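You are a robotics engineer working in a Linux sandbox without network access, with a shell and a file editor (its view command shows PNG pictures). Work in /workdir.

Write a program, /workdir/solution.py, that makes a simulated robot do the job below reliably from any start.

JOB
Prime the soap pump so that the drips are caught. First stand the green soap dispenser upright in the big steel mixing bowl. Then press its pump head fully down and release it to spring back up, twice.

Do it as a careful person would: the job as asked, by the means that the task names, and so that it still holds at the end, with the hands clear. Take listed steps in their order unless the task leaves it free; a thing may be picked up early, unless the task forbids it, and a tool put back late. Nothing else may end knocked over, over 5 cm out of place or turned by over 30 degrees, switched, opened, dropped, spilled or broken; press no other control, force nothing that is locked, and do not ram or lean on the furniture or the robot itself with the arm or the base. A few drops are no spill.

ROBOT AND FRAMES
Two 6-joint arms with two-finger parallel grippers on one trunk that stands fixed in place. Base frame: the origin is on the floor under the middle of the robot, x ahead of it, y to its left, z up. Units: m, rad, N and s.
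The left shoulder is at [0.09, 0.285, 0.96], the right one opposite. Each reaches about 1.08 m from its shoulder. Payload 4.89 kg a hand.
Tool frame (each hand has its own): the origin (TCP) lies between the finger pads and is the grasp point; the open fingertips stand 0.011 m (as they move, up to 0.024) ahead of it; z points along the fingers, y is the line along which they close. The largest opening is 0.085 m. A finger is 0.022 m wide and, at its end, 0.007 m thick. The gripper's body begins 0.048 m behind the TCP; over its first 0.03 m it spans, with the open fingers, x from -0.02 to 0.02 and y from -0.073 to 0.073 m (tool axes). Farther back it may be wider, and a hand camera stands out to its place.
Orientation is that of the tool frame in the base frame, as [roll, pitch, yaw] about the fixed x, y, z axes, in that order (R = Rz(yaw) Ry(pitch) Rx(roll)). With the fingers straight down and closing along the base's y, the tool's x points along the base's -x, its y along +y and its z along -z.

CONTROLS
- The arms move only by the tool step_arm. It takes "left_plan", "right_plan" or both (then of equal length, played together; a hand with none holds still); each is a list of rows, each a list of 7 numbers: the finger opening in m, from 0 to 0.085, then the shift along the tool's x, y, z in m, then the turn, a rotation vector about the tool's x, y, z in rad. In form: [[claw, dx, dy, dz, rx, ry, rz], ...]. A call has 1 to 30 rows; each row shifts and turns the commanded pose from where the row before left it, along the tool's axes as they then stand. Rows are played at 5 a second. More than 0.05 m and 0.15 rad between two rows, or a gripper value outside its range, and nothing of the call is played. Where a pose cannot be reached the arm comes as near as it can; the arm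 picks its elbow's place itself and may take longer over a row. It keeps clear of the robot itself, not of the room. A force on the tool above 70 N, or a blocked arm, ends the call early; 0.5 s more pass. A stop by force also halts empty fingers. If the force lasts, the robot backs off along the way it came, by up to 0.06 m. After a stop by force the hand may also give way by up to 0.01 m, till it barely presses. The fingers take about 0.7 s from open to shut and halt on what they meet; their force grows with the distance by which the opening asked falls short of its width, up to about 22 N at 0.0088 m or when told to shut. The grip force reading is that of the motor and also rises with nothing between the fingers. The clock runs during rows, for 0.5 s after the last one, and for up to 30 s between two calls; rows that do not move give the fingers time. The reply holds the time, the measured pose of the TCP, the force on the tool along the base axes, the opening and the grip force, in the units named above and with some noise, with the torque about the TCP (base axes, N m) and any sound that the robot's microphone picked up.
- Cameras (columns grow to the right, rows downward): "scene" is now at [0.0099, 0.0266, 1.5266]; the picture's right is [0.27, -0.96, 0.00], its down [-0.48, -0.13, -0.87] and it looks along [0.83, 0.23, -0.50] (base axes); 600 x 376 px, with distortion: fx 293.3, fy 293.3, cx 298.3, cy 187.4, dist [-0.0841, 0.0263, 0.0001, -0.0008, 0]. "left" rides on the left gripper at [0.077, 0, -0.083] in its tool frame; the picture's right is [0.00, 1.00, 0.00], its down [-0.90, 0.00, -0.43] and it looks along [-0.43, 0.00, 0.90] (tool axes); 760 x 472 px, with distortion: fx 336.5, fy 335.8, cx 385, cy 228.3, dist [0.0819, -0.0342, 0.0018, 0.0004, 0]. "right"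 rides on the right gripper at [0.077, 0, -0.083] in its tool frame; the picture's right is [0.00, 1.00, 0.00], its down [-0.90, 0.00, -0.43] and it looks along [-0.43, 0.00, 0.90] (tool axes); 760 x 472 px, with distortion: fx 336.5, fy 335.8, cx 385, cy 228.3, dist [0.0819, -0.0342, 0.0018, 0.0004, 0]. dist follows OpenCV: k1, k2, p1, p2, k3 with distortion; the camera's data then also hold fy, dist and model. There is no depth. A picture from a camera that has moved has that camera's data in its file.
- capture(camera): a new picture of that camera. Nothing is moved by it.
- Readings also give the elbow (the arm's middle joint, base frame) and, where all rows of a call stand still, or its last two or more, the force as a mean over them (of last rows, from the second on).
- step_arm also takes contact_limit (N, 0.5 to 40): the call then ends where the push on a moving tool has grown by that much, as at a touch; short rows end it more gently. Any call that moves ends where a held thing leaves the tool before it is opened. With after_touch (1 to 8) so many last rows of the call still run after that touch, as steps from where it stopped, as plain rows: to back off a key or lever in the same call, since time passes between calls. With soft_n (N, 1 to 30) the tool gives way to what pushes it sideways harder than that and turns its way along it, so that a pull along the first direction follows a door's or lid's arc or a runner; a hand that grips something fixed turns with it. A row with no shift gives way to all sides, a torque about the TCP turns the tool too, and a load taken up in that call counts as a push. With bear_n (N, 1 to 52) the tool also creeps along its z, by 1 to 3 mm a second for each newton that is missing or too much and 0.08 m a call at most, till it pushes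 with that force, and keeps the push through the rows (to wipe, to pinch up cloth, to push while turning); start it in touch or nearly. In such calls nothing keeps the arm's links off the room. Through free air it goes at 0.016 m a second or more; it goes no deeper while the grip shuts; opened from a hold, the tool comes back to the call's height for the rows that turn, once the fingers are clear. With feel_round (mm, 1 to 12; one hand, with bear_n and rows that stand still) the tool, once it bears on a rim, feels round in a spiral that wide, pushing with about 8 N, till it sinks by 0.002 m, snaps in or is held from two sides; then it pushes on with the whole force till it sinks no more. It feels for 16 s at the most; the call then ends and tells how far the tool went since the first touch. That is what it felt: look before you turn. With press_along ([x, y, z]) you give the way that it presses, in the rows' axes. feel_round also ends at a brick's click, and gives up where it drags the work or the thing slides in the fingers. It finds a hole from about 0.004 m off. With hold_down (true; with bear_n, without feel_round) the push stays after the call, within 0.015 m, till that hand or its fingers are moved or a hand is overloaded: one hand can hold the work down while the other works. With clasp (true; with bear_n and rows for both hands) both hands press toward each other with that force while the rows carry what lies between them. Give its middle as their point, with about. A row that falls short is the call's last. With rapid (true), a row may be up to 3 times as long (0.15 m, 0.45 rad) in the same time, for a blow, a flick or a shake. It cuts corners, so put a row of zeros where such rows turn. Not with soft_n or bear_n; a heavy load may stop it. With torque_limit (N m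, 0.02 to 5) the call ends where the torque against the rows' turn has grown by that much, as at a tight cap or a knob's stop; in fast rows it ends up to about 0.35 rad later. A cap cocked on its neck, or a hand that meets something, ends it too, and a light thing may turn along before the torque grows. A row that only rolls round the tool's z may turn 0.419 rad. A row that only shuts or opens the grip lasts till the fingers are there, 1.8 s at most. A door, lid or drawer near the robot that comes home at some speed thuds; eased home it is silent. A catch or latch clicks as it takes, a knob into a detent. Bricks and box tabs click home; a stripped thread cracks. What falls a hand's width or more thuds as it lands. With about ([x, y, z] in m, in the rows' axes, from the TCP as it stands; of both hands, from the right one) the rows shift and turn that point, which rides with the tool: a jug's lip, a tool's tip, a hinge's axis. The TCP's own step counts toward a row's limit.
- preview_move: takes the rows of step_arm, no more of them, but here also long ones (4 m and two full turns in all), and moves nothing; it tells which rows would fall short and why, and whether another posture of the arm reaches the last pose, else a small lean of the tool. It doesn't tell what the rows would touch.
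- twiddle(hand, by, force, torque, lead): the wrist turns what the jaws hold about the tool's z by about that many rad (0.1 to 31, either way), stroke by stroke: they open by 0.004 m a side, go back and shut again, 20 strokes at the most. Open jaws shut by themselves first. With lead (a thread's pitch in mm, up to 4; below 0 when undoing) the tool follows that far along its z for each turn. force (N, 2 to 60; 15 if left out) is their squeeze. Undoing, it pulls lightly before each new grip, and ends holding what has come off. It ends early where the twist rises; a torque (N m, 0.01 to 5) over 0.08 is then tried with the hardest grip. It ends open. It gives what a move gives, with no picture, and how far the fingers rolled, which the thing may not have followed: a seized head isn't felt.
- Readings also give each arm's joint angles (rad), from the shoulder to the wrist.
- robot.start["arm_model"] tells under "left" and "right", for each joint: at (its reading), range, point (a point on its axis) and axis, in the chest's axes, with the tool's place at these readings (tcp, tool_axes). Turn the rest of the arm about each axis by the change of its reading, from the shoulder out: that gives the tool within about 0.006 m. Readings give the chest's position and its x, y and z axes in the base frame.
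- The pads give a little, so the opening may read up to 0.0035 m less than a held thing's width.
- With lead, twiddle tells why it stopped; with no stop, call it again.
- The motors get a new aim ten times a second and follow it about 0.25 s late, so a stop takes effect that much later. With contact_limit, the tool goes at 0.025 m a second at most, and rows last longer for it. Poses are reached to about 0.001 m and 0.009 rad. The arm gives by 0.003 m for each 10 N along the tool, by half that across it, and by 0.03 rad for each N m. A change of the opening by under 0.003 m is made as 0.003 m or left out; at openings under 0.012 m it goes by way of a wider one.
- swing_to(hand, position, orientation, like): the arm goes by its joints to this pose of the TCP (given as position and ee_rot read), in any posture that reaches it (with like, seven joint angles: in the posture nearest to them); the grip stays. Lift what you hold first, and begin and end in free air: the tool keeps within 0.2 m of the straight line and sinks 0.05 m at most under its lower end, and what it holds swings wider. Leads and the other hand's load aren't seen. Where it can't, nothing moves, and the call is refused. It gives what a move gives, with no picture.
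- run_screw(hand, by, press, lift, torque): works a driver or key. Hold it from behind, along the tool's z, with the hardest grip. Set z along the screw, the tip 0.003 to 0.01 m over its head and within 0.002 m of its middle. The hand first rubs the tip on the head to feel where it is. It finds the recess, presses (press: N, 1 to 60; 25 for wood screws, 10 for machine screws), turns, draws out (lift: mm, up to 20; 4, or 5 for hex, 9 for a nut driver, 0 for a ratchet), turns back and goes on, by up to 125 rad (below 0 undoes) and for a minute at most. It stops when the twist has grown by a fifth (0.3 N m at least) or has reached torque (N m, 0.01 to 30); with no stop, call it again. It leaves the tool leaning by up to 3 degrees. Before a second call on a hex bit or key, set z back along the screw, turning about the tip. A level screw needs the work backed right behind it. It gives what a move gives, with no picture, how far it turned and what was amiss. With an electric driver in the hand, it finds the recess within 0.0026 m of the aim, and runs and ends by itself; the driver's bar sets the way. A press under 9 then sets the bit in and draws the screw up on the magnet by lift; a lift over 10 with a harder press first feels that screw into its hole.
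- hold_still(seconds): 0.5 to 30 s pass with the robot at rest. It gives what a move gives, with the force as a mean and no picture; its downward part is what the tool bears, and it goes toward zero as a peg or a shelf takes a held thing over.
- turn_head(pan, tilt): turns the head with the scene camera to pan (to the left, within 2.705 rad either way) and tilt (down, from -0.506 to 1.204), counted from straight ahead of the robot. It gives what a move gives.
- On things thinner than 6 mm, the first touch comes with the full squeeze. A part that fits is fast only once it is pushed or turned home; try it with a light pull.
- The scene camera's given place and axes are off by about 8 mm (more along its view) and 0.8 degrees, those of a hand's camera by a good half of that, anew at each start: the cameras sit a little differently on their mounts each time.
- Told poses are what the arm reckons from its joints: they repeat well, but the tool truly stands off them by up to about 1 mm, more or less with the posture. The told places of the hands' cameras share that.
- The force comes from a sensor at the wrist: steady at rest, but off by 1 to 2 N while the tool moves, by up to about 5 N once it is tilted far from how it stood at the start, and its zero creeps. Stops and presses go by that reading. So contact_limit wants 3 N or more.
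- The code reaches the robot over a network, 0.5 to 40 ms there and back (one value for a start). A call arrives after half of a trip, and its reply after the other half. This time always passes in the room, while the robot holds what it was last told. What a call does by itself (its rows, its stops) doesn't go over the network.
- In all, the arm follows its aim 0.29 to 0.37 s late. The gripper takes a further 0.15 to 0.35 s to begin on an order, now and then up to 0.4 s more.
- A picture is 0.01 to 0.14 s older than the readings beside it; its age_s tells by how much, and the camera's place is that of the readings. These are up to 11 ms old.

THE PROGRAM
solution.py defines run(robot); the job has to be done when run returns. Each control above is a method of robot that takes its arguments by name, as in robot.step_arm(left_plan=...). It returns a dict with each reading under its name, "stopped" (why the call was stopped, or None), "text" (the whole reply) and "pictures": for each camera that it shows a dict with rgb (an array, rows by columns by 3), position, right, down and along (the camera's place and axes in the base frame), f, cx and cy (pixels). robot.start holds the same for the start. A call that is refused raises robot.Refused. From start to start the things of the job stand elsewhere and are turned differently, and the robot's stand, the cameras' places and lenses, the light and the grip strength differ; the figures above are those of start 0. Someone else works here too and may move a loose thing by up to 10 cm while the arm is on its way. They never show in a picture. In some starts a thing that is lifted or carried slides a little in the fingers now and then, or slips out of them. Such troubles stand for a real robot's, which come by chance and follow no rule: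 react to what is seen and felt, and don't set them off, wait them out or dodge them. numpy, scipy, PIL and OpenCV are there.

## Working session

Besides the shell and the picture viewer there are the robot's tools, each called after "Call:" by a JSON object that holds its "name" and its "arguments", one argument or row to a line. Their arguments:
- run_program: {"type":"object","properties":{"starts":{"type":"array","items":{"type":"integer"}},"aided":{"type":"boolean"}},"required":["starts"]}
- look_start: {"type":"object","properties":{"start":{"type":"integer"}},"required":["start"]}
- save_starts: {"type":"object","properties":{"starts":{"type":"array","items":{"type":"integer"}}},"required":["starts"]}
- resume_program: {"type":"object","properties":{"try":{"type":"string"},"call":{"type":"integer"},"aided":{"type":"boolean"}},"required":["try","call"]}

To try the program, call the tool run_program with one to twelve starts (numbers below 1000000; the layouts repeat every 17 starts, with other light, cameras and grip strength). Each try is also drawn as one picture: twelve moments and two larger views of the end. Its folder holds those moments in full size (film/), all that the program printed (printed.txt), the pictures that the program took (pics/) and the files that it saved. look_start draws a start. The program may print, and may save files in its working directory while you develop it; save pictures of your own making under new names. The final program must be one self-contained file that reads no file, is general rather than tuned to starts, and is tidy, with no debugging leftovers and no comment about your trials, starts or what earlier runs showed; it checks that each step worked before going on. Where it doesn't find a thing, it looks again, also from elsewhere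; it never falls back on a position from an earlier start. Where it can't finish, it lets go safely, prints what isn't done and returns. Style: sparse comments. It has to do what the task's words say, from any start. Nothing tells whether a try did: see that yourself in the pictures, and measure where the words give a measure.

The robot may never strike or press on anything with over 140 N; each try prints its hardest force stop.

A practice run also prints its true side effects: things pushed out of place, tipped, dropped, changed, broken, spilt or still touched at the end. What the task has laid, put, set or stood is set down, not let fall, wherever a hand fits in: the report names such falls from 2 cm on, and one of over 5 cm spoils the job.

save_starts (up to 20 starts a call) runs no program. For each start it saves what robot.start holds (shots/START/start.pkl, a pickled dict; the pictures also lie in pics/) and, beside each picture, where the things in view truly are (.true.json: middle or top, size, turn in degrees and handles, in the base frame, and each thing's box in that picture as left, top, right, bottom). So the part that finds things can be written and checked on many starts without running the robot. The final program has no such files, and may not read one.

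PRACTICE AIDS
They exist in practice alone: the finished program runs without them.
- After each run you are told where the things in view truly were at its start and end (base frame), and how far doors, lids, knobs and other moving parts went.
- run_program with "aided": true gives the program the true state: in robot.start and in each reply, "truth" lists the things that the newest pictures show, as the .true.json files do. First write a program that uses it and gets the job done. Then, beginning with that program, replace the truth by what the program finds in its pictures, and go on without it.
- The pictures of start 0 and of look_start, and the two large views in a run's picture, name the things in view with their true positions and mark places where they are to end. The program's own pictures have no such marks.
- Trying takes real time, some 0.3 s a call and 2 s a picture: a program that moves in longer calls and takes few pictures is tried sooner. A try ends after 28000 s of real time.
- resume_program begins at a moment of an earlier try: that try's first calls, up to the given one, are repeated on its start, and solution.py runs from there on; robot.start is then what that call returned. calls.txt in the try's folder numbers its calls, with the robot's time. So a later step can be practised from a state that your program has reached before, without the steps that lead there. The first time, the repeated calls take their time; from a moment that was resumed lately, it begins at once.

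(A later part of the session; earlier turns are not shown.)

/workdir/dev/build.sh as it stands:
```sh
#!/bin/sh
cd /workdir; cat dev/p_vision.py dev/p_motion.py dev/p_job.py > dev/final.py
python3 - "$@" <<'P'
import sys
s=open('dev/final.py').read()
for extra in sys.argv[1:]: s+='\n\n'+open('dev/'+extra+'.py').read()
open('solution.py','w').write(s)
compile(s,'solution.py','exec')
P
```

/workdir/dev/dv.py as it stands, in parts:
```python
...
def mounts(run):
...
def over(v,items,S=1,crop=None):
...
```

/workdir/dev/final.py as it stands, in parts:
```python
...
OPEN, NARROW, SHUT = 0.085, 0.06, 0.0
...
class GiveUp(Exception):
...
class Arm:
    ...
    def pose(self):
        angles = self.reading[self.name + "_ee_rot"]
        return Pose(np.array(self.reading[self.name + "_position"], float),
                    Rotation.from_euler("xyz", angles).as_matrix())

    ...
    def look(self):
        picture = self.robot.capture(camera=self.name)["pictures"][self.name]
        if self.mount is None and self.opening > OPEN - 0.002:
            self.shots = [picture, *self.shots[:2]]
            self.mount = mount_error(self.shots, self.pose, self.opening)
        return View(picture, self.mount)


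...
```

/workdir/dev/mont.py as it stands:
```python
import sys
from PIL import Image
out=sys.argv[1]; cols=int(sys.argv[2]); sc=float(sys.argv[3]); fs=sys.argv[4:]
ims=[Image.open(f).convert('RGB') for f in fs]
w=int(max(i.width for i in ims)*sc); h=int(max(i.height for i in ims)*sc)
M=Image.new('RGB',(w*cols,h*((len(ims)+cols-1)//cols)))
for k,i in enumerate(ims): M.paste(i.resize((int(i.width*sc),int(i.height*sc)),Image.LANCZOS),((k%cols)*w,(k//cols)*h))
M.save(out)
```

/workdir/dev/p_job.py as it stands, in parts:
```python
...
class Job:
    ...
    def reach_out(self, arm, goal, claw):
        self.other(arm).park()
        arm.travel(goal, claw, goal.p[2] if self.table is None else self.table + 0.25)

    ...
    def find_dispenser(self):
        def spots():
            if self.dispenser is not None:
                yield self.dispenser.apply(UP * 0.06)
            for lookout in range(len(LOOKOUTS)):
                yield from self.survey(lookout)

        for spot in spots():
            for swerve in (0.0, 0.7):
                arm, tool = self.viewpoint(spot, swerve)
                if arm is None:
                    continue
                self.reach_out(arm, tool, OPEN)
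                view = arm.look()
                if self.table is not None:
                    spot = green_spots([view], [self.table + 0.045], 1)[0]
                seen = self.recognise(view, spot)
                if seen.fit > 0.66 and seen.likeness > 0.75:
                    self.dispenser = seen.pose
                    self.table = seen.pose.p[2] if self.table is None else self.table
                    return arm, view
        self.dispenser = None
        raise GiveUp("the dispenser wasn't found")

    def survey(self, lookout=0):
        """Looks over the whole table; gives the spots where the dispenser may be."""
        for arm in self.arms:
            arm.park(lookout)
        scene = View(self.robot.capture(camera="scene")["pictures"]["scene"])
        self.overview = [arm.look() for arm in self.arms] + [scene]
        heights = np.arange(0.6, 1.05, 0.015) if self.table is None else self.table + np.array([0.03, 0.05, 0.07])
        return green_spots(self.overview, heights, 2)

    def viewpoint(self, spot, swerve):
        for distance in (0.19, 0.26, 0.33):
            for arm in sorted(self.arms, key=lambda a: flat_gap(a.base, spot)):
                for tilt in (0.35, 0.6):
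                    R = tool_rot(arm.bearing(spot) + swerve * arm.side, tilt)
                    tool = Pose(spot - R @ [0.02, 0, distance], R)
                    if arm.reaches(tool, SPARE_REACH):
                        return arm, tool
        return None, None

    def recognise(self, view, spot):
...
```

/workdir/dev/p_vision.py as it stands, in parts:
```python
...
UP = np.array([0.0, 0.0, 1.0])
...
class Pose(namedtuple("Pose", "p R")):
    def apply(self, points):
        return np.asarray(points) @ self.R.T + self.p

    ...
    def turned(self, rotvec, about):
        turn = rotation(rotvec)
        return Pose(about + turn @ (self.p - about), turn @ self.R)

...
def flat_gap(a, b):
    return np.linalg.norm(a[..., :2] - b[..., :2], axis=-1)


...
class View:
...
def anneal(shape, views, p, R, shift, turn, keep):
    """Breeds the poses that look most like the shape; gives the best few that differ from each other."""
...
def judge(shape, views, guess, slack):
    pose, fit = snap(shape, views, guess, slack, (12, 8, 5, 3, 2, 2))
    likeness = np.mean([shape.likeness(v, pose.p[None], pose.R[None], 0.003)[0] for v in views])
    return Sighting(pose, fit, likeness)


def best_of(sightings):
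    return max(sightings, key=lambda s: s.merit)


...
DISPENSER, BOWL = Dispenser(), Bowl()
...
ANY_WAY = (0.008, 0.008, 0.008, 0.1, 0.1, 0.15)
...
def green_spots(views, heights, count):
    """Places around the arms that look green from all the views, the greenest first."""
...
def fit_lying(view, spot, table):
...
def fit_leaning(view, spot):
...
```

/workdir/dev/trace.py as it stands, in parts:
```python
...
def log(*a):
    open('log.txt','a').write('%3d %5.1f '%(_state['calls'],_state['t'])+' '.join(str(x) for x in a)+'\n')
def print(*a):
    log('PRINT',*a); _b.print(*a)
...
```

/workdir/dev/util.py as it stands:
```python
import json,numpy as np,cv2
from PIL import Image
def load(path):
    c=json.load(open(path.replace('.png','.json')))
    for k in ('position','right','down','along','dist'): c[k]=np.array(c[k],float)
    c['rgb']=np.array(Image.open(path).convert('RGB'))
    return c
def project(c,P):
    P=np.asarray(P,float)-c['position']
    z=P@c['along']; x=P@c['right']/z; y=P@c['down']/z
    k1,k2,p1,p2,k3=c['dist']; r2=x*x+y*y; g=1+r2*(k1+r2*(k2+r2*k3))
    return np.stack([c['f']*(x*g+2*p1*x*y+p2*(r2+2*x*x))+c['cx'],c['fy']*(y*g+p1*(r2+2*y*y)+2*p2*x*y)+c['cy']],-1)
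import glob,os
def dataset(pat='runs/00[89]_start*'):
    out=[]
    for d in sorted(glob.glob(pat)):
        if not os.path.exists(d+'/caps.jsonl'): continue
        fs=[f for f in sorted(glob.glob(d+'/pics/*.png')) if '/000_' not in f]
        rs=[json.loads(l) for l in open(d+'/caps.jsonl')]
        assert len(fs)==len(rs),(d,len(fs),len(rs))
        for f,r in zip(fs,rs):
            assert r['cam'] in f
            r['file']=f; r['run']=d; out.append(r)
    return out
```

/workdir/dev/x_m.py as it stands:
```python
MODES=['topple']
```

View /tmp/m.png

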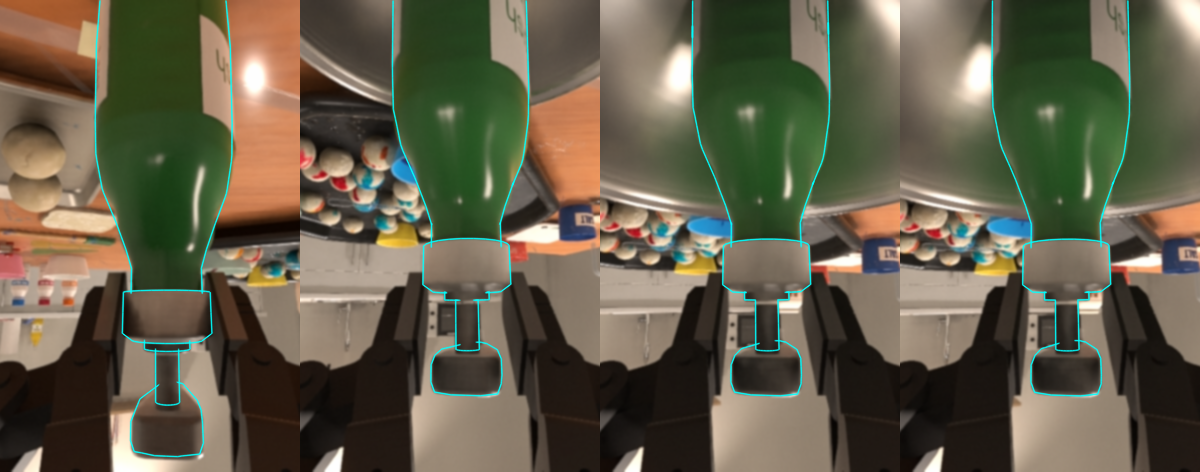

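```bash
cd /workdir; python3 - <<'E'
s=open('dev/p_job.py').read()
old=s[s.index("        for spot in spots():\n"):s.index("    def survey(")]
new='''        for spot in spots():
            for swerve in (0.0, 0.7):
                arm, view, spot = self.look_closely(spot, swerve)
                seen = view and self.recognise(view, spot)
                if seen and seen.fit > 0.66 and seen.likeness > 0.75:
                    self.dispenser = seen.pose
                    self.table = seen.pose.p[2] if self.table is None else self.table
                    return arm, view
        self.dispenser = None
        raise GiveUp("the dispenser wasn't found")

    def look_closely(self, spot, swerve):
        """A close view of what is green at a spot, the arm that took it and the better known spot."""
        view = None
        for _ in range(2):
            arm, tool = self.viewpoint(spot, swerve)
            if arm is None:
                return None, None, spot
            self.reach_out(arm, tool, OPEN)
            view, aim = arm.look(), spot
            if self.table is not None:
                spot = green_spots([view], [self.table + 0.045], 1)[0]
            if flat_gap(spot, aim) < 0.045:
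                break
        return arm, view, spot

'''
new=new.replace("        view = None\n","")
s=s.replace(old,new).replace("R @ [0.02, 0, distance]","R @ [-0.005, 0, distance]")
open('dev/p_job.py','w').write(s)
E
echo "MODES=['rim']" > dev/x_m.py; sh dev/build.sh trace x_m x_drop
```

```text
(no output)
```

Call:
{"name": "run_program", "arguments": {
  "starts": [0,1,2,4,5,6,9,13],
  "aided": true
}}

```text
start 0: the program ran to its end; ended at 96 s after 57 calls; force stops 0; side effects: soap tipped; soap was dropped, not set down; soap dispenser was let fall 11 cm into its place; picture: runs/017_start0/film.png
truly, at the start (base frame, m): soap dispenser middle [0.933, 0.02, 0.818], turned 95.0 degrees; mixing bowl top [0.954, 0.262, 0.754], turned 98.0 degrees; soap dispenser pump middle [0.934, 0.01, 0.908], slid to -0.0 (shut 0.0, open 0.013)
truly, at the end (base frame, m): soap dispenser middle [0.963, 0.267, 0.814], turned 179.0 degrees; mixing bowl top [0.955, 0.274, 0.754], turned 98.0 degrees; soap dispenser pump middle [0.972, 0.355, 0.823], slid to 0.0016 (shut 0.0, open 0.013)
truly, parts that move: soap dispenser pump slides from 0 (shut) to 13 (open) mm: -0 at the start, -0 to 1.6 on the way, 1.6 at the end
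the dispenser slipped
the dispenser slipped
FORCED rim 0.075
the dispenser slipped
stopped because no grasp takes the dispenser to the bowl; not done: standing the dispenser in the bowl, press 1 of the pump, press 2 of the pump

start 1: the program ran to its end; ended at 129 s after 76 calls; force stops 0; side effects: none; picture: runs/017_start1/film.png
truly, at the start (base frame, m): soap dispenser middle [0.78, -0.118, 0.818], turned 178.0 degrees; mixing bowl top [0.845, 0.3, 0.754], turned 93.0 degrees; soap dispenser pump middle [0.79, -0.118, 0.908], slid to -0.0 (shut 0.0, open 0.013); steel mixing bowl middle [0.845, 0.3, 0.802], turned 93.0 degrees
truly, at the end (base frame, m): soap dispenser middle [0.847, 0.335, 0.822], turned 130.0 degrees; mixing bowl top [0.842, 0.329, 0.754], turned 80.0 degrees; soap dispenser pump middle [0.854, 0.328, 0.912], slid to -0.0 (shut 0.0, open 0.013)
truly, parts that move: soap dispenser pump slides from 0 (shut) to 13 (open) mm: -0 at the start, -0 to 13 on the way, -0 at the end
FORCED rim 0.106
the dispenser slipped
press 1: down 15 mm to the stop, 23 N
press 2: down 15 mm to the stop, 18 N

start 2: the program ran to its end; ended at 168 s after 104 calls; force stops 0; side effects: mixing bowl tipped; soap tipped; mixing bowl was pushed out of place; soap was dropped, not set down; soap dispenser was let fall 13 cm into its place; picture: runs/017_start2/film.png
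truly, at the start (base frame, m): soap dispenser middle [0.947, -0.163, 0.818], turned -131.0 degrees; mixing bowl top [0.854, 0.288, 0.754], turned -50.0 degrees; soap dispenser pump middle [0.953, -0.156, 0.908], slid to -0.0 (shut 0.0, open 0.013)
truly, at the end (base frame, m): soap dispenser middle [0.867, 0.215, 0.817], turned 163.0 degrees; mixing bowl top [0.849, 0.27, 0.787], turned -38.0 degrees; soap dispenser pump middle [0.894, 0.278, 0.876], slid to 0.0004 (shut 0.0, open 0.013)
truly, parts that move: soap dispenser pump slides from 0 (shut) to 13 (open) mm: -0 at the start, -0 to 0.4 on the way, 0.4 at the end
the dispenser slipped
FORCED rim 0.099
the dispenser slipped
stopped because the dispenser wasn't found; not done: standing the dispenser in the bowl, press 1 of the pump, press 2 of the pump

start 4: the program ran to its end; ended at 111 s after 67 calls; force stops 0; side effects: soap was dropped, not set down; soap dispenser was let fall 9 cm into its place; picture: runs/017_start4/film.png
truly, at the start (base frame, m): soap dispenser middle [0.807, -0.103, 0.818], turned 24.0 degrees; mixing bowl top [0.879, 0.364, 0.754], turned -90.0 degrees; soap dispenser pump middle [0.798, -0.107, 0.908], slid to -0.0 (shut 0.0, open 0.013)
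truly, at the end (base frame, m): soap dispenser middle [0.879, 0.364, 0.822], turned -8.0 degrees; soap dispenser pump middle [0.869, 0.365, 0.912], slid to -0.0 (shut 0.0, open 0.013)
truly, parts that move: soap dispenser pump slides from 0 (shut) to 13 (open) mm: -0 at the start, -0 to 13 on the way, -0 at the end
FORCED rim 0.044
the dispenser slipped
press 1: down 13 mm to the stop, 20 N
press 2: down 13 mm to the stop, 19 N

start 5: the program ran to its end; ended at 314 s after 183 calls; force stops 0; side effects: mixing bowl tipped; soap tipped; mixing bowl was pushed out of place; soap was dropped, not set down; soap dispenser was let fall 12 cm into its place; picture: runs/017_start5/film.png
truly, at the start (base frame, m): soap dispenser middle [0.9, -0.282, 0.818], turned 0.0 degrees; mixing bowl top [0.787, 0.188, 0.754], turned 10.0 degrees; soap dispenser pump middle [0.89, -0.282, 0.908], slid to -0.0 (shut 0.0, open 0.013); steel mixing bowl middle [0.787, 0.188, 0.802], turned 10.0 degrees
truly, at the end (base frame, m): soap dispenser middle [0.751, 0.263, 0.817], turned -155.0 degrees; mixing bowl top [0.795, 0.23, 0.787], turned 52.0 degrees; soap dispenser pump middle [0.78, 0.2, 0.874], slid to 0.0005 (shut 0.0, open 0.013)
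truly, parts that move: soap dispenser pump slides from 0 (shut) to 13 (open) mm: -0 at the start, -0 to 1.1 on the way, 0.5 at the end
the dispenser slipped
FORCED rim 0.073
the dispenser slipped
the dispenser slipped
the dispenser slipped
the dispenser slipped
the dispenser isn't where it was
the dispenser isn't where it was
the dispenser isn't where it was
the dispenser isn't where it was
the dispenser isn't where it was
stopped because too many attempts; not done: standing the dispenser in the bowl, press 1 of the pump, press 2 of the pump

start 6: the program ran to its end; ended at 126 s after 72 calls; force stops 0; side effects: none; picture: runs/017_start6/film.png
truly, at the start (base frame, m): soap dispenser middle [0.904, -0.273, 0.818], turned -126.0 degrees; mixing bowl top [0.832, 0.287, 0.754], turned -54.0 degrees; soap dispenser pump middle [0.91, -0.265, 0.908], slid to -0.0 (shut 0.0, open 0.013)
truly, at the end (base frame, m): soap dispenser middle [0.857, 0.311, 0.822], turned 136.0 degrees; soap dispenser pump middle [0.864, 0.304, 0.912], slid to -0.0 (shut 0.0, open 0.013)
truly, parts that move: soap dispenser pump slides from 0 (shut) to 13 (open) mm: -0 at the start, -0 to 13 on the way, -0 at the end
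FORCED rim 0.092
the dispenser slipped
press 1: down 15 mm to the stop, 19 N
press 2: down 15 mm to the stop, 19 N

start 9: the program ran to its end; ended at 86 s after 50 calls; force stops 0; side effects: soap tipped; soap was dropped, not set down; soap dispenser was let fall 13 cm into its place; picture: runs/017_start9/film.png
truly, at the start (base frame, m): soap dispenser middle [0.952, -0.156, 0.818], turned 81.0 degrees; soap dispenser pump middle [0.95, -0.166, 0.908], slid to -0.0 (shut 0.0, open 0.013)
truly, at the end (base frame, m): soap dispenser middle [0.947, 0.263, 0.82], turned -29.0 degrees; mixing bowl top [0.963, 0.317, 0.754], turned -11.0 degrees; soap dispenser pump middle [0.91, 0.219, 0.89], slid to -0.0 (shut 0.0, open 0.013)
truly, parts that move: soap dispenser pump slides from 0 (shut) to 13 (open) mm: -0 at the start, -0 to -0 on the way, -0 at the end
FORCED rim 0.077
the dispenser slipped
stopped because no grasp takes the dispenser to the bowl; not done: standing the dispenser in the bowl, press 1 of the pump, press 2 of the pump

start 13: the program ran to its end; ended at 57 s after 31 calls; force stops 0; side effects: soap tipped; soap was dropped, not set down; picture: runs/017_start13/film.png
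truly, at the start (base frame, m): soap dispenser middle [0.941, -0.116, 0.818], turned 11.0 degrees; mixing bowl top [0.817, 0.206, 0.754], turned 2.0 degrees; soap dispenser pump middle [0.931, -0.118, 0.908], slid to -0.0 (shut 0.0, open 0.013)
truly, at the end (base frame, m): soap dispenser middle [0.89, 0.024, 0.774], turned 17.0 degrees; soap dispenser pump middle [0.855, 0.107, 0.774], slid to -0.0 (shut 0.0, open 0.013)
truly, parts that move: soap dispenser pump slides from 0 (shut) to 13 (open) mm: -0 at the start, -0 to -0 on the way, -0 at the end
FORCED rim 0.106
the dispenser slipped
stopped because no grasp takes the dispenser to the bowl; not done: standing the dispenser in the bowl, press 1 of the pump, press 2 of the pump
```

```bash
cd /workdir; sed -n '/FORCED/,$p' runs/017_start5/log.txt | grep -v 'fit_standing\|fit_lying\|fit_leaning\|find_dispenser' | cut -c1-150 | head -60; python3 dev/mont.py /tmp/m.png 3 0.55 $(for s in 0 2 5 9 13; do ls runs/017_start$s/pics/*left.png | tail -1; done) $(ls runs/017_start2/pics/*scene.png | tail -1)
```

```text
 37  58.8 PRINT FORCED rim 0.073
 40  65.7        step l 5 [0.776, 0.1076, 1.0973] F [-0.9, -1.3, 1.3] o 0.0 
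 40  65.7 PRINT the dispenser slipped
 40  65.7 > let_go left
 40  65.7 > release left
 44  72.6        truth left ([0.817, 0.082, 0.788], 18.0, 82) ([0.795, 0.139, 0.82], 47)
 46  74.5        truth left ([0.817, 0.082, 0.788], 18.0, 82) ([0.795, 0.139, 0.82], 47)
 46  74.5    recognise -> S([0.805 0.144 0.763 y-121 t75] fit0.65 like1.46) 1.2s
 48  78.3        truth left ([0.817, 0.082, 0.788], 18.0, 82) ([0.795, 0.139, 0.82], 47)
 48  78.3    recognise -> S([0.795 0.146 0.777 y-155 t81] fit0.90 like1.85) 1.2s
 48  78.3    fit_bowl -> S([0.983 0.199 0.750 y0 t0] fit0.29 like0.15) 
 49  78.3        truth right ([0.817, 0.082, 0.788], 18.0, 82) ([0.795, 0.139, 0.82], 47)
 49  78.3    fit_bowl -> S([0.860 0.189 0.750 y0 t0] fit0.35 like0.01) 
 49  78.3 > move_dispenser
 49  78.3 > pick_up right [0.001 -0.007 0.128 y100 t110]
 52  88.9        truth right ([0.817, 0.082, 0.788], 18.0, 82) ([0.795, 0.139, 0.82], 47)
 52  88.9    fit_about -> S([0.796 0.148 0.779 y-156 t82] fit0.88 like1.67) 
 55  94.5        truth right ([0.817, 0.082, 0.788], 18.0, 82) ([0.795, 0.139, 0.82], 47)
 55  94.5    fit_about -> S([0.797 0.148 0.778 y-157 t82] fit0.81 like1.04) 
 57  98.1        step r 5 [0.8319, 0.0271, 0.8027] F [0.0, -0.2, 1.5] o 0.0304 
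 57  98.1    pick_up -> True 
 57  98.1 > carry right ([0.796 0.147 0.778 y-157 t41],[0.796 0.147 0.778 y-107 t41],[0.795 0.146 0.779 y-107 t0])
 58 100.3        step r 8 [0.8165, 0.0718, 0.8781] F [-1.0, 0.4, -1.4] o 0.0304 
 59 102.9        step r 10 [0.868, 0.1143, 0.8793] F [-2.1, 0.2, -3.0] o 0.0304 
 60 105.2        step r 8 [0.789, 0.1465, 0.9067] F [-2.3, 0.3, -3.4] o 0.0304 
 60 105.2    carry -> True 
 61 105.2        truth right ([0.797, 0.145, 0.844], 73.0, 4) ([0.77, 0.163, 0.803], 0)
 61 105.2    fit_held -> S([0.795 0.145 0.775 y-104 t3] fit0.64 like0.58) 
 61 105.2    fit_bowl -> S([0.801 0.144 0.750 y0 t0] fit0.55 like0.04) 
 62 105.2        truth left ([0.797, 0.145, 0.844], 73.0, 4) ([0.77, 0.163, 0.803], 0)
 62 105.2    fit_bowl -> S([0.771 0.159 0.750 y0 t0] fit0.62 like0.18) 
 62 105.2    goal_on_table -> [0.680 0.340 0.750 y-37 t0] 
 62 105.2 > carry right ([0.795 0.145 0.880 y-104 t3],[0.680 0.340 0.880 y-37 t0])
 63 107.7        step r 7 [0.7878, 0.1467, 1.0112] F [-2.7, 0.1, -5.8] o 0.0304 
 64 109.7        step r 7 [0.7278, 0.2361, 1.0115] F [-2.0, 1.7, -7.0] o 0.0304 
 65 111.7        step r 7 [0.6748, 0.3283, 1.0097] F [-1.4, 2.5, -7.3] o 0.0304 
 65 111.7    carry -> True 
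 65 111.7 > lower right [0.680 0.340 0.750 y-37 t0]
 65 111.7 > carry right ([0.680 0.340 0.762 y-37 t0])
 66 113.8        step r 7 [0.6741, 0.3293, 0.8931] F [-0.9, 2.3, -7.4] o 0.0304 
 66 113.8    carry -> True 
 67 115.1        step r 8 [0.6743, 0.3294, 0.8872] F [-0.8, 3.2, -5.0] o 0.0304 stopped in row 4 (right hand): the force on the tool changed by as muc
 67 115.1    lower -> True 
 67 115.1 > release right
 72 126.6        truth left ([0.68, 0.34, 0.818], 142.0, 0) ([0.77, 0.163, 0.802], 0)
 72 126.6    recognise -> S([0.678 0.340 0.750 y-37 t0] fit0.86 like1.64) 
 72 126.6    fit_bowl -> S([0.772 0.163 0.749 y0 t0] fit0.87 like0.83) 
 72 126.6 > move_dispenser
 72 126.6 > pick_up left [-0.003 0.000 0.133 y0 t160]
 74 129.5        truth left ([0.68, 0.34, 0.818], 142.0, 0) ([0.77, 0.163, 0.802], 0)
 74 129.5    fit_about -> S([0.678 0.340 0.749 y-38 t1] fit0.93 like1.80) 
 77 134.9        truth left ([0.68, 0.34, 0.818], 142.0, 0) ([0.77, 0.163, 0.802], 0)
 77 134.9    fit_about -> S([0.679 0.340 0.750 y-39 t1] fit0.86 like1.67) 
 78 137.6        step l 5 [0.6765, 0.3424, 0.8825] F [0.5, -1.5, 0.9] o 0.0309 
 78 137.6    pick_up -> True 
 78 137.6 > carry left ([0.679 0.340 0.774 y-39 t0])
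 79 138.8        step l 3 [0.6757, 0.3427, 0.9066] F [1.3, -0.8, -2.2] o 0.0309 
 79 138.8    carry -> True 
 80 138.8        truth left ([0.679, 0.34, 0.843], 142.0, 0) ([0.77, 0.163, 0.802], 0)
 80 138.8    fit_held -> S([0.678 0.340 0.774 y-38 t1] fit0.86 like1.54) 
```

View /tmp/m.png

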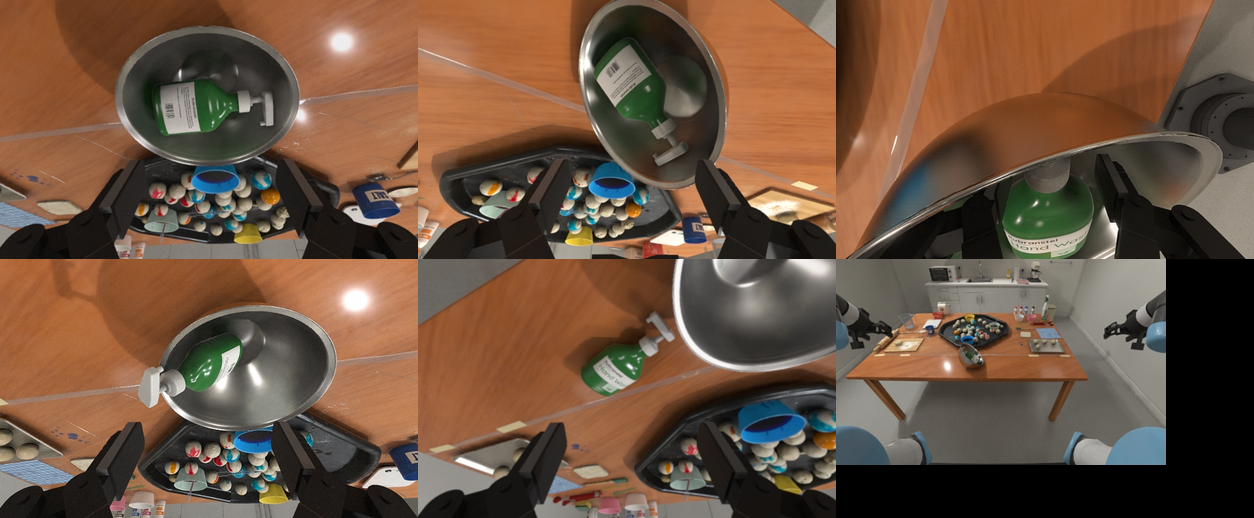

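```bash
cd /workdir; cat > dev/slips.py <<'E'
import glob,re,sys
n=0;car=0
for d in sorted(glob.glob('runs/0[1-9]*_start*')):
    try: L=open(d+'/log.txt').read().splitlines()
    except: continue
    n+=1; t0=None; last=None; forced=False
    for l in L:
        if 'pick_up -> True' in l: t0=float(l.split()[1]); car+=1; forced=False
        if 'FORCED' in l: forced=True
        m=re.search(r'step \w \d+ \[(.*?)\] F .* o ([\d.]+) ?(.*)',l)
        if m: prev=last; last=(float(l.split()[1]),m[1],m[2],m[3][:0]+('left' if 'held thing' in m[3] else ''))
        if 'PRINT the dispenser slipped' in l and not forced and t0: print(d[5:],'dt %.1f-%.1f'%(prev[0]-t0,last[0]-t0),'z',last[1].split()[-1],'o',last[2],last[3])
print(n,car)
E
python3 dev/slips.py; sed -n '/^ 80 138.8    fit_held/,$p' runs/017_start5/log.txt | grep -v 'fit_standing\|fit_lying\|fit_leaning\|find_dispenser' | cut -c1-150 | head -32
```

```text
010_start3 dt 4.5-7.0 z 0.9094 o 0.0229 
011_start10 dt 0.0-1.4 z 0.9096 o 0.0228 
011_start10 dt 1.4-3.3 z 0.9087 o 0.0 left
011_start10 dt 0.0-1.2 z 0.9093 o 0.0216 left
011_start11 dt 0.0-1.4 z 0.9064 o 0.0221 
011_start15 dt 1.5-4.2 z 0.9109 o 0.0236 
011_start2 dt 0.0-1.4 z 0.9089 o 0.0216 
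011_start5 dt 0.0-1.4 z 0.9089 o 0.0216 
011_start5 dt 0.0-1.2 z 0.9088 o 0.0216 left
011_start7 dt 1.3-3.2 z 0.9074 o 0.0 left
011_start8 dt 1.3-4.3 z 0.9092 o 0.022 
013_start0 dt 1.5-3.3 z 0.9079 o 0.0 left
013_start6 dt 1.2-4.4 z 0.9071 o 0.0228 
015_start108 dt 4.5-7.2 z 0.9056 o 0.0248 
015_start108 dt 3.4-4.7 z 0.9918 o 0.0 left
016_start117 dt 0.0-1.3 z 0.9092 o 0.0216 left
016_start119 dt 1.3-3.6 z 0.9308 o 0.0237 
017_start0 dt 0.0-1.3 z 0.9081 o 0.0229 
017_start0 dt 1.3-3.1 z 0.9058 o 0.0 left
017_start2 dt 0.0-1.2 z 0.9086 o 0.0216 
017_start5 dt 6.3-7.9 z 1.0087 o 0.0 left
017_start5 dt 3.1-4.7 z 1.0116 o 0.0 left
017_start5 dt 0.0-1.3 z 0.9087 o 0.0216 
017_start5 dt 5.0-6.8 z 1.0117 o 0.0 left
61 105
 80 138.8    fit_held -> S([0.678 0.340 0.774 y-38 t1] fit0.86 like1.54) 
 80 138.8    fit_bowl -> S([0.778 0.160 0.749 y0 t0] fit0.31 like0.12) 
 81 138.8        truth right ([0.679, 0.34, 0.843], 142.0, 0) ([0.77, 0.163, 0.802], 0)
 81 138.8    fit_bowl -> S([0.762 0.160 0.749 y0 t0] fit0.91 like0.75) 
 81 138.8 > carry left ([0.690 0.317 0.774 y-38 t0],[0.690 0.317 0.879 y-38 t0],[0.772 0.163 0.879 y-38 t0])
 82 140.7        step l 4 [0.6868, 0.3193, 0.9066] F [0.3, -1.2, -1.6] o 0.0309 
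 83 142.3        step l 7 [0.6864, 0.3202, 1.0116] F [1.2, -0.7, 0.1] o 0.0 stopped in row 6 (left hand): the held thing left the tool; the commanded 
 83 142.3    carry -> False 
 83 142.3 PRINT the dispenser slipped
 83 142.3 > let_go left
 83 142.3 > release left
 87 148.8        truth left ([0.688, 0.314, 0.818], 144.0, 0) ([0.77, 0.163, 0.802], 0)
 87 148.8    recognise -> S([0.686 0.314 0.750 y-36 t0] fit0.86 like1.62) 
 87 148.8    fit_bowl -> S([0.772 0.163 0.749 y0 t0] fit0.86 like0.80) 
 87 148.8 > move_dispenser
 87 148.8 > pick_up left [-0.003 0.000 0.133 y0 t160]
 89 151.4        truth left ([0.688, 0.314, 0.818], 144.0, 0) ([0.77, 0.163, 0.802], 0)
 89 151.4    fit_about -> S([0.687 0.314 0.750 y-36 t0] fit0.92 like1.73) 
 92 156.8        truth left ([0.688, 0.314, 0.818], 144.0, 0) ([0.77, 0.163, 0.802], 0)
 92 156.8    fit_about -> S([0.687 0.314 0.750 y-37 t1] fit0.85 like1.63) 
 93 159.3        step l 5 [0.6846, 0.3153, 0.8829] F [0.8, -0.5, 0.7] o 0.0309 
 93 159.3    pick_up -> True 
 93 159.3 > carry left ([0.686 0.315 0.774 y-37 t0])
 94 160.6        step l 3 [0.6835, 0.316, 0.9087] F [0.5, -1.6, 5.1] o 0.0216 
 94 160.6    carry -> False 
 94 160.6 PRINT the dispenser slipped
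 94 160.6 > let_go left
 95 160.6        truth left ([0.687, 0.313, 0.819], 144.0, 0) ([0.77, 0.163, 0.802], 0)
 95 160.6    fit_held -> S([0.685 0.313 0.750 y-36 t1] fit0.78 like1.61) 
 95 160.6 > release left
 99 167.6        truth left ([0.686, 0.313, 0.818], 144.0, 0) ([0.77, 0.163, 0.802], 0)
 99 167.6    recognise -> S([0.685 0.313 0.750 y-35 t0] fit0.85 like1.63) 
```

```bash
cd /workdir; for s in 4 6; do echo; sed -n '/FORCED/,/> prime/p' runs/017_start$s/log.txt | grep -v 'fit_standing\|fit_lying\|fit_leaning\|find_dispenser\|carry ->' | cut -c1-150 | head -44; done
```

```text
 22  38.5 PRINT FORCED rim 0.044
 25  45.4        step l 5 [0.8384, 0.3095, 1.0962] F [0.1, 0.2, -0.6] o 0.0 
 25  45.4 PRINT the dispenser slipped
 25  45.4 > let_go left
 25  45.4 > release left
 29  52.2        truth left ([0.885, 0.358, 0.822], -8.0, 0) ([0.879, 0.365, 0.802], 0)
 31  54.2        truth left ([0.885, 0.358, 0.822], -8.0, 0) ([0.879, 0.365, 0.802], 0)
 31  54.2    recognise -> S([0.884 0.359 0.753 y172 t0] fit0.86 like1.32) 
 31  54.2    fit_bowl -> S([0.879 0.364 0.749 y0 t0] fit0.93 like0.76) 
 31  54.2 > move_dispenser
 31  54.2 > pick_up left [0.003 -0.000 0.133 y180 t160]
 33  56.3        truth left ([0.885, 0.358, 0.822], -8.0, 0) ([0.879, 0.365, 0.802], 0)
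 33  56.3    fit_about -> S([0.883 0.359 0.753 y173 t1] fit0.87 like1.24) 
 36  61.9        truth left ([0.885, 0.358, 0.822], -8.0, 0) ([0.879, 0.365, 0.802], 0)
 36  61.9    fit_about -> S([0.884 0.358 0.755 y172 t0] fit0.74 like1.24) 
 38  66.0        step l 5 [0.8815, 0.3585, 0.8878] F [-0.2, -0.6, -0.2] o 0.0307 
 38  66.0    pick_up -> True 
 38  66.0 > carry left ([0.879 0.364 0.778 y172 t0])
 39  67.3        step l 3 [0.8762, 0.3643, 0.9112] F [-0.1, -0.3, -3.0] o 0.0307 
 40  67.3        truth left ([0.879, 0.364, 0.846], -8.0, 0) ([0.879, 0.365, 0.802], 0)
 40  67.3    fit_held -> S([0.879 0.365 0.778 y172 t0] fit0.80 like1.20) 
 40  67.3    fit_bowl -> S([0.879 0.364 0.750 y0 t0] fit0.72 like0.40) 
 40  67.3 > carry left ([0.879 0.364 0.778 y172 t0])
 41  69.0        step l 3 [0.8749, 0.3655, 0.9112] F [0.0, -0.2, -2.5] o 0.0307 
 41  69.0 > lower left [0.879 0.364 0.754 y172 t0]
 41  69.0 > carry left ([0.879 0.364 0.766 y172 t0])
 42  70.3        step l 3 [0.8752, 0.3642, 0.8991] F [-0.2, -0.1, -2.4] o 0.0307 
 43  72.0        step l 8 [0.8755, 0.3643, 0.8878] F [-0.3, 0.5, -1.1] o 0.0307 stopped in row 6 (left hand): the force on the tool changed by as much
 43  72.0    lower -> True 
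 43  72.0 > release left
 47  77.7        truth left ([0.879, 0.364, 0.822], -8.0, 0) ([0.879, 0.365, 0.802], 0)
 47  77.7    recognise -> S([0.877 0.365 0.754 y172 t0] fit0.89 like1.22) 
 47  77.7    fit_bowl -> S([0.879 0.365 0.749 y0 t0] fit0.92 like0.81) 
 47  77.7 > prime

 22  34.6 PRINT FORCED rim 0.092
 25  41.2        step r 5 [0.8006, 0.1327, 1.0681] F [-1.9, -1.0, 0.6] o 0.0 
 25  41.2 PRINT the dispenser slipped
 25  41.2 > let_go right
 25  41.2 > release right
 30  52.8        truth left ([0.832, 0.298, 0.812], -137.0, 79) ([0.834, 0.306, 0.802], 0)
 32  55.1        truth left ([0.832, 0.298, 0.812], -137.0, 79) ([0.834, 0.306, 0.802], 0)
 32  55.1    recognise -> S([0.878 0.249 0.793 y45 t78] fit0.81 like1.15) 1.2s
 32  55.1    fit_bowl -> S([0.834 0.306 0.750 y0 t0] fit0.99 like0.85) 
 32  55.1 > move_dispenser
 32  55.1 > pick_up left [-0.000 -0.008 0.128 y-90 t110]
 34  59.4        truth left ([0.832, 0.298, 0.812], -137.0, 79) ([0.834, 0.306, 0.802], 0)
 34  59.4    fit_about -> S([0.875 0.248 0.796 y50 t78] fit0.80 like1.06) 
 37  64.9        truth left ([0.832, 0.298, 0.812], -137.0, 79) ([0.834, 0.306, 0.802], 0)
 37  64.9    fit_about -> S([0.876 0.248 0.796 y51 t78] fit0.69 like0.89) 
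 38  67.3        step l 5 [0.795, 0.342, 0.8305] F [1.2, 0.9, 0.9] o 0.0309 
 38  67.3    pick_up -> True 
 38  67.3 > carry left ([0.855 0.277 0.796 y51 t39],[0.855 0.277 0.796 y-49 t39],[0.834 0.306 0.796 y-49 t0])
 39  69.6        step l 8 [0.8063, 0.334, 0.9015] F [-2.0, -0.7, -2.8] o 0.0309 
 40  72.3        step l 10 [0.8714, 0.3499, 0.9014] F [-1.4, -0.4, -2.7] o 0.0303 
 41  74.8        step l 9 [0.9201, 0.315, 0.9015] F [0.2, 0.8, -2.0] o 0.0303 
 42  77.0        step l 8 [0.8284, 0.3016, 0.9242] F [1.2, 0.7, -2.6] o 0.0303 
 43  77.0        truth left ([0.848, 0.318, 0.867], 136.0, 23) ([0.86, 0.309, 0.802], 0)
 43  77.0    fit_held -> S([0.871 0.333 0.804 y-45 t23] fit0.61 like0.87) 
 43  77.0    fit_bowl -> S([0.862 0.311 0.750 y0 t0] fit0.74 like0.54) 
 43  77.0 > carry left ([0.862 0.311 0.804 y-45 t0])
 44  79.3        step l 6 [0.8592, 0.3087, 0.9361] F [0.7, 0.3, -2.5] o 0.0303 
 45  79.3        truth left ([0.86, 0.311, 0.873], 136.0, 2) ([0.86, 0.309, 0.802], 0)
 45  79.3    fit_held -> S([0.862 0.311 0.804 y-45 t0] fit0.67 like0.93) 
 45  79.3    fit_bowl -> S([0.861 0.310 0.750 y0 t0] fit0.78 like0.55) 
 45  79.3 > carry left ([0.861 0.310 0.804 y-45 t0])
 46  81.0        step l 3 [0.8589, 0.3078, 0.9365] F [0.7, 0.7, -2.5] o 0.0303 
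 46  81.0 > lower left [0.861 0.310 0.754 y-45 t0]
 46  81.0 > carry left ([0.861 0.310 0.766 y-45 t0])
 47  82.4        step l 4 [0.8581, 0.3072, 0.8974] F [0.7, 0.3, -2.4] o 0.0303 
 48  84.0        step l 8 [0.8578, 0.3078, 0.8859] F [0.6, 0.4, -1.3] o 0.0303 stopped in row 5 (left hand): the force on the tool changed by as much 
 48  84.0    lower -> True 
 48  84.0 > release left
 52  93.5        truth left ([0.856, 0.311, 0.822], 136.0, 0) ([0.86, 0.309, 0.802], 0)
 52  93.5    recognise -> S([0.855 0.312 0.755 y-43 t0] fit0.76 like1.06) 
 52  93.5    fit_bowl -> S([0.861 0.309 0.750 y0 t0] fit0.93 like0.80) 
 52  93.5 > prime
```

```bash
cd /workdir; sed -n '/FORCED/,$p' runs/017_start2/log.txt | grep  'fit_lying\|fit_leaning\|truth left\|survey' | cut -c1-120 | head -16;  sed -n '/FORCED/,$p' runs/017_start5/log.txt | grep 'recognise\|truth\|pick_up\|fit_about' | cut -c1-120 | tail -12; ls runs/017_start2/pics/*.png | sed 's/.*\///' | tr '\n' ' '; ls runs/017_start5/pics/*.png | sed 's/.*\///' | tr '\n' ' '
```

```text
 59  93.7        truth left ([0.867, 0.215, 0.817], 163.0, 49) ([0.857, 0.235, 0.82], 47)
 61  95.5        truth left ([0.867, 0.215, 0.817], 163.0, 49) ([0.857, 0.235, 0.82], 47)
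 61  95.5    fit_lying -> S([0.860 0.241 0.767 y63 t88] fit0.26 like0.91) 
 61  95.5    fit_leaning -> S([0.955 0.200 0.754 y-146 t83] fit0.25 like1.11) 
 63  99.4        truth left ([0.867, 0.215, 0.817], 163.0, 49) ([0.857, 0.235, 0.82], 47)
 63  99.4    fit_lying -> S([0.972 0.287 0.763 y-56 t86] fit0.29 like0.97) 
 63  99.4    fit_leaning -> S([0.906 0.297 0.753 y174 t63] fit0.37 like1.12) 
 63  99.4 > survey 0
 66 104.1        truth left ([0.867, 0.215, 0.817], 163.0, 49) None
 67 104.1    survey -> ([0.892 0.24  0.819],[0.928 0.324 0.779]) 
 69 107.5        truth left ([0.867, 0.215, 0.817], 163.0, 49) ([0.857, 0.235, 0.82], 47)
 69 107.5    fit_lying -> S([0.861 0.138 0.761 y-36 t87] fit0.30 like0.79) 
 69 107.5    fit_leaning -> S([0.930 0.195 0.733 y39 t41] fit0.56 like1.03) 
 71 111.5        truth left ([0.867, 0.215, 0.817], 163.0, 49) ([0.857, 0.235, 0.82], 47)
 71 111.5    fit_lying -> S([0.970 0.291 0.776 y-54 t91] fit0.27 like1.02) 
 71 111.5    fit_leaning -> S([0.891 0.221 0.723 y-28 t26] fit0.51 like1.05) 
170 288.0        truth left ([0.745, 0.251, 0.817], -154.0, 51) ([0.759, 0.237, 0.82], 47)
170 288.0    fit_about -> S([0.727 0.303 0.775 y32 t52] fit0.92 like1.26) 
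173 292.2    pick_up -> False 
175 294.9        truth left ([0.752, 0.264, 0.817], -153.0, 51) ([0.767, 0.251, 0.82], 47)
175 294.9    recognise -> S([0.733 0.315 0.774 y34 t52] fit0.94 like1.45) 1.1s
176 294.9        truth right ([0.752, 0.264, 0.817], -153.0, 51) ([0.767, 0.251, 0.82], 47)
176 294.9 > pick_up left [0.001 0.007 0.128 y80 t110]
178 301.5        truth left ([0.752, 0.264, 0.817], -153.0, 51) ([0.767, 0.251, 0.82], 47)
178 301.5    fit_about -> S([0.733 0.313 0.774 y32 t51] fit0.72 like0.70) 
181 306.6        truth left ([0.756, 0.261, 0.819], -155.0, 55) ([0.771, 0.248, 0.82], 42)
181 306.6    fit_about -> S([0.737 0.301 0.757 y29 t39] fit0.29 like0.63) 
182 308.6    pick_up -> False 
000_left.png 000_right.png 000_scene.png 005_scene.png 006_left.png 007_right.png 009_right.png 010_left.png 013_right.png 017_right.png 020_right.png 025_right.png 026_left.png 029_right.png 033_right.png 036_right.png 037_left.png 049_left.png 052_left.png 056_left.png 059_left.png 060_right.png 073_left.png 076_left.png 078_left.png 081_scene.png 082_left.png 083_right.png 085_left.png 088_left.png 090_left.png 094_scene.png 095_left.png 096_right.png 099_left.png 102_left.png 104_left.png 108_scene.png 109_left.png 110_right.png 113_left.png 116_left.png 118_left.png 121_left.png 123_left.png 125_left.png 000_left.png 000_right.png 000_scene.png 005_scene.png 006_left.png 007_right.png 009_right.png 010_left.png 013_right.png 017_right.png 020_right.png 021_left.png 032_left.png 035_left.png 039_left.png 042_left.png 055_left.png 058_left.png 060_left.png 061_right.png 066_right.png 070_right.png 077_right.png 078_left.png 091_left.png 093_left.png 097_left.png 101_left.png 102_right.png 109_left.png 111_left.png 115_left.png 118_left.png 123_left.png 125_left.png 129_left.png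 132_left.png 133_right.png 141_left.png 142_right.png 145_left.png 150_left.png 152_left.png 153_right.png 156_left.png 158_left.png 161_left.png 162_right.png 164_left.png 168_left.png 171_left.png 172_right.png 175_left.png 177_left.png 179_left.png 180_right.png 182_left.png 188_left.png 190_left.png 191_right.png 193_left.png 197_left.png 200_left.png 201_right.png 204_left.png 209_left.png 210_right.png 212_left.png 216_left.png 
```

```bash
cd /workdir; cat > dev/fallen.py <<'E'
exec(open('/workdir/dev/dv.py').read())
import ast
def fallen_set(pat):
    out=[]
    for run in sorted(glob.glob(pat)):
        L=open(run+'/log.txt').read().splitlines()
        fs=[f for f in sorted(glob.glob(run+'/pics/*.png')) if '/000_' not in f]
        tr=[(i,l) for i,l in enumerate(L) if ' truth ' in l]
        assert len(tr)==len(fs)
        M=None; seen=[]
        for f,(i,l) in zip(fs,tr):
            m=re.search(r'truth (\w+) (\(\[.*?\], .*?\)|None) (.*)',l); d=ast.literal_eval(m[2]); b=ast.literal_eval(m[3])
            if d and d[2]>20 and 'fit_standing' in L[i+1] and seen.count(d[0])<3:
                seen.append(d[0]); M=M or mounts(run)
                out.append((f,View(load(f),M[m[1]]),d,b))
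    return out
E
cat > dev/t.py <<'E'
exec(open('/workdir/dev/fallen.py').read())
import time,pickle
S=fallen_set('runs/017_start*')
for f,v,d,b in S:
    spot=green_spots([v],[0.795],1)[0]; t=time.time()
    s=best_of([fit_lying(v,spot,0.75),fit_leaning(v,spot)])
    print(f[9:].replace('/pics',''),d[2],b and b[1],'spot err',np.round(spot-d[0],3),'err %.3f fit %.2f like %.2f'%(np.linalg.norm(s.pose.apply(UP*0.068)-d[0]),s.fit,s.likeness),'%.1fs'%(time.time()-t))
E
python3 dev/t.py
```

```text
start0/070_left.png 88 0 spot err [-0.011  0.009 -0.019] err 0.011 fit 0.69 like 1.31 0.8s
start1/041_left.png 52 0 spot err [ 0.007  0.001 -0.014] err 0.002 fit 0.88 like 1.85 0.8s
start13/038_left.png 90 0 spot err [-0.034  0.012  0.021] err 0.002 fit 0.85 like 1.79 0.9s
start2/076_left.png 49 47 spot err [ 0.025  0.001 -0.022] err 0.046 fit 0.42 like 0.94 0.9s
start2/078_left.png 49 47 spot err [ 0.025  0.025 -0.022] err 0.045 fit 0.37 like 1.12 0.9s
start2/085_left.png 49 47 spot err [ 0.025 -0.011 -0.022] err 0.071 fit 0.50 like 1.08 0.8s
start5/058_left.png 82 47 spot err [ 0.003 -0.022  0.007] err 0.008 fit 0.65 like 1.51 0.8s
start5/060_left.png 82 47 spot err [-0.009 -0.01   0.007] err 0.002 fit 0.89 like 1.85 0.8s
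start5/141_left.png 52 47 spot err [ 0.022 -0.009 -0.023] err 0.002 fit 0.91 like 1.37 0.8s
start5/152_left.png 52 47 spot err [ 0.001  0.057 -0.022] err 0.002 fit 0.91 like 1.43 0.9s
start5/161_left.png 52 47 spot err [ 0.001  0.057 -0.022] err 0.001 fit 0.89 like 1.43 0.9s
start5/171_left.png 52 47 spot err [ 0.037 -0.015 -0.022] err 0.002 fit 0.93 like 1.46 0.8s
start5/190_left.png 51 47 spot err [ 0.027 -0.011 -0.022] err 0.001 fit 0.92 like 1.42 0.8s
start5/200_left.png 51 47 spot err [ 0.039 -0.011 -0.022] err 0.002 fit 0.94 like 1.46 0.8s
start5/209_left.png 51 47 spot err [ 0.032 -0.012 -0.022] err 0.002 fit 0.80 like 1.40 0.8s
start6/040_left.png 79 0 spot err [ 0.    -0.01  -0.017] err 0.005 fit 0.79 like 1.15 0.8s
start9/061_left.png 39 0 spot err [ 0.005  0.001 -0.025] err 0.001 fit 0.90 like 1.26 0.8s
```

```bash
cd /workdir; cat > dev/t.py <<'E'
exec(open('/workdir/dev/fallen.py').read())
import time,pickle
S=fallen_set('runs/017_start[025]')
S=[s for s in S if 'start5' not in s[0] or '/058' in s[0] or '/209' in s[0]]
def fl(view,spot,seed,spread=0.02,keep=6):
    rng = np.random.default_rng(seed)
    R = Rotation.random(9000, random_state=seed).as_matrix()
    R = R[R[:, 2, 2] > -0.2]
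    middle = spot + spread * rng.normal(size=(len(R), 3))
    guesses = anneal(DISPENSER, [view], middle - 0.06 * R[:, :, 2], R, [0.008] * 3, [0.2] * 3, keep=keep)
    best = best_of([judge(DISPENSER, [view], g, ANY_WAY) for g in guesses]).pose
    spun = [best.turned(best.R[:, 2] * a, best.p) for a in np.radians([0, -35, 35, 145, 180, 215])]
    return best_of([judge(DISPENSER, [view], g, ANY_WAY) for g in spun])
ims=[]
for f,v,d,b in S:
    spot=green_spots([v],[0.81],1)[0]; t=time.time()
    R=[fl(v,spot,k) for k in range(6)]
    print(f[9:].replace('/pics',''),' | '.join('%.3f %.2f %.2f'%(np.linalg.norm(s.pose.apply(UP*0.068)-d[0]),s.fit,s.likeness) for s in R))
    ims.append(over(v,[(DISPENSER,best_of(R).pose)],1,(250,280)))
Image.fromarray(np.hstack(ims[:5])).save('/tmp/m.png')
E
python3 dev/t.py
```

```text
start0/070_left.png 0.012 0.69 1.31 | 0.012 0.66 1.36 | 0.011 0.67 1.35 | 0.016 0.68 1.37 | 0.010 0.70 1.31 | 0.009 0.74 1.40
start2/076_left.png 0.021 0.32 1.05 | 0.053 0.42 0.93 | 0.053 0.41 1.02 | 0.008 0.48 0.99 | 0.003 0.68 1.02 | 0.069 0.34 1.08
start2/078_left.png 0.008 0.69 1.35 | 0.002 0.88 1.37 | 0.009 0.67 1.32 | 0.002 0.88 1.37 | 0.002 0.87 1.37 | 0.002 0.89 1.37
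start2/085_left.png 0.077 0.44 0.90 | 0.084 0.41 0.98 | 0.041 0.49 1.04 | 0.041 0.46 1.06 | 0.032 0.49 1.03 | 0.045 0.50 1.04
start5/058_left.png 0.004 0.81 1.43 | 0.003 0.82 1.43 | 0.008 0.68 1.42 | 0.003 0.77 1.44 | 0.004 0.82 1.43 | 0.003 0.83 1.44
start5/209_left.png 0.002 0.94 1.45 | 0.002 0.93 1.45 | 0.003 0.79 1.41 | 0.002 0.94 1.45 | 0.002 0.94 1.45 | 0.002 0.93 1.45
```

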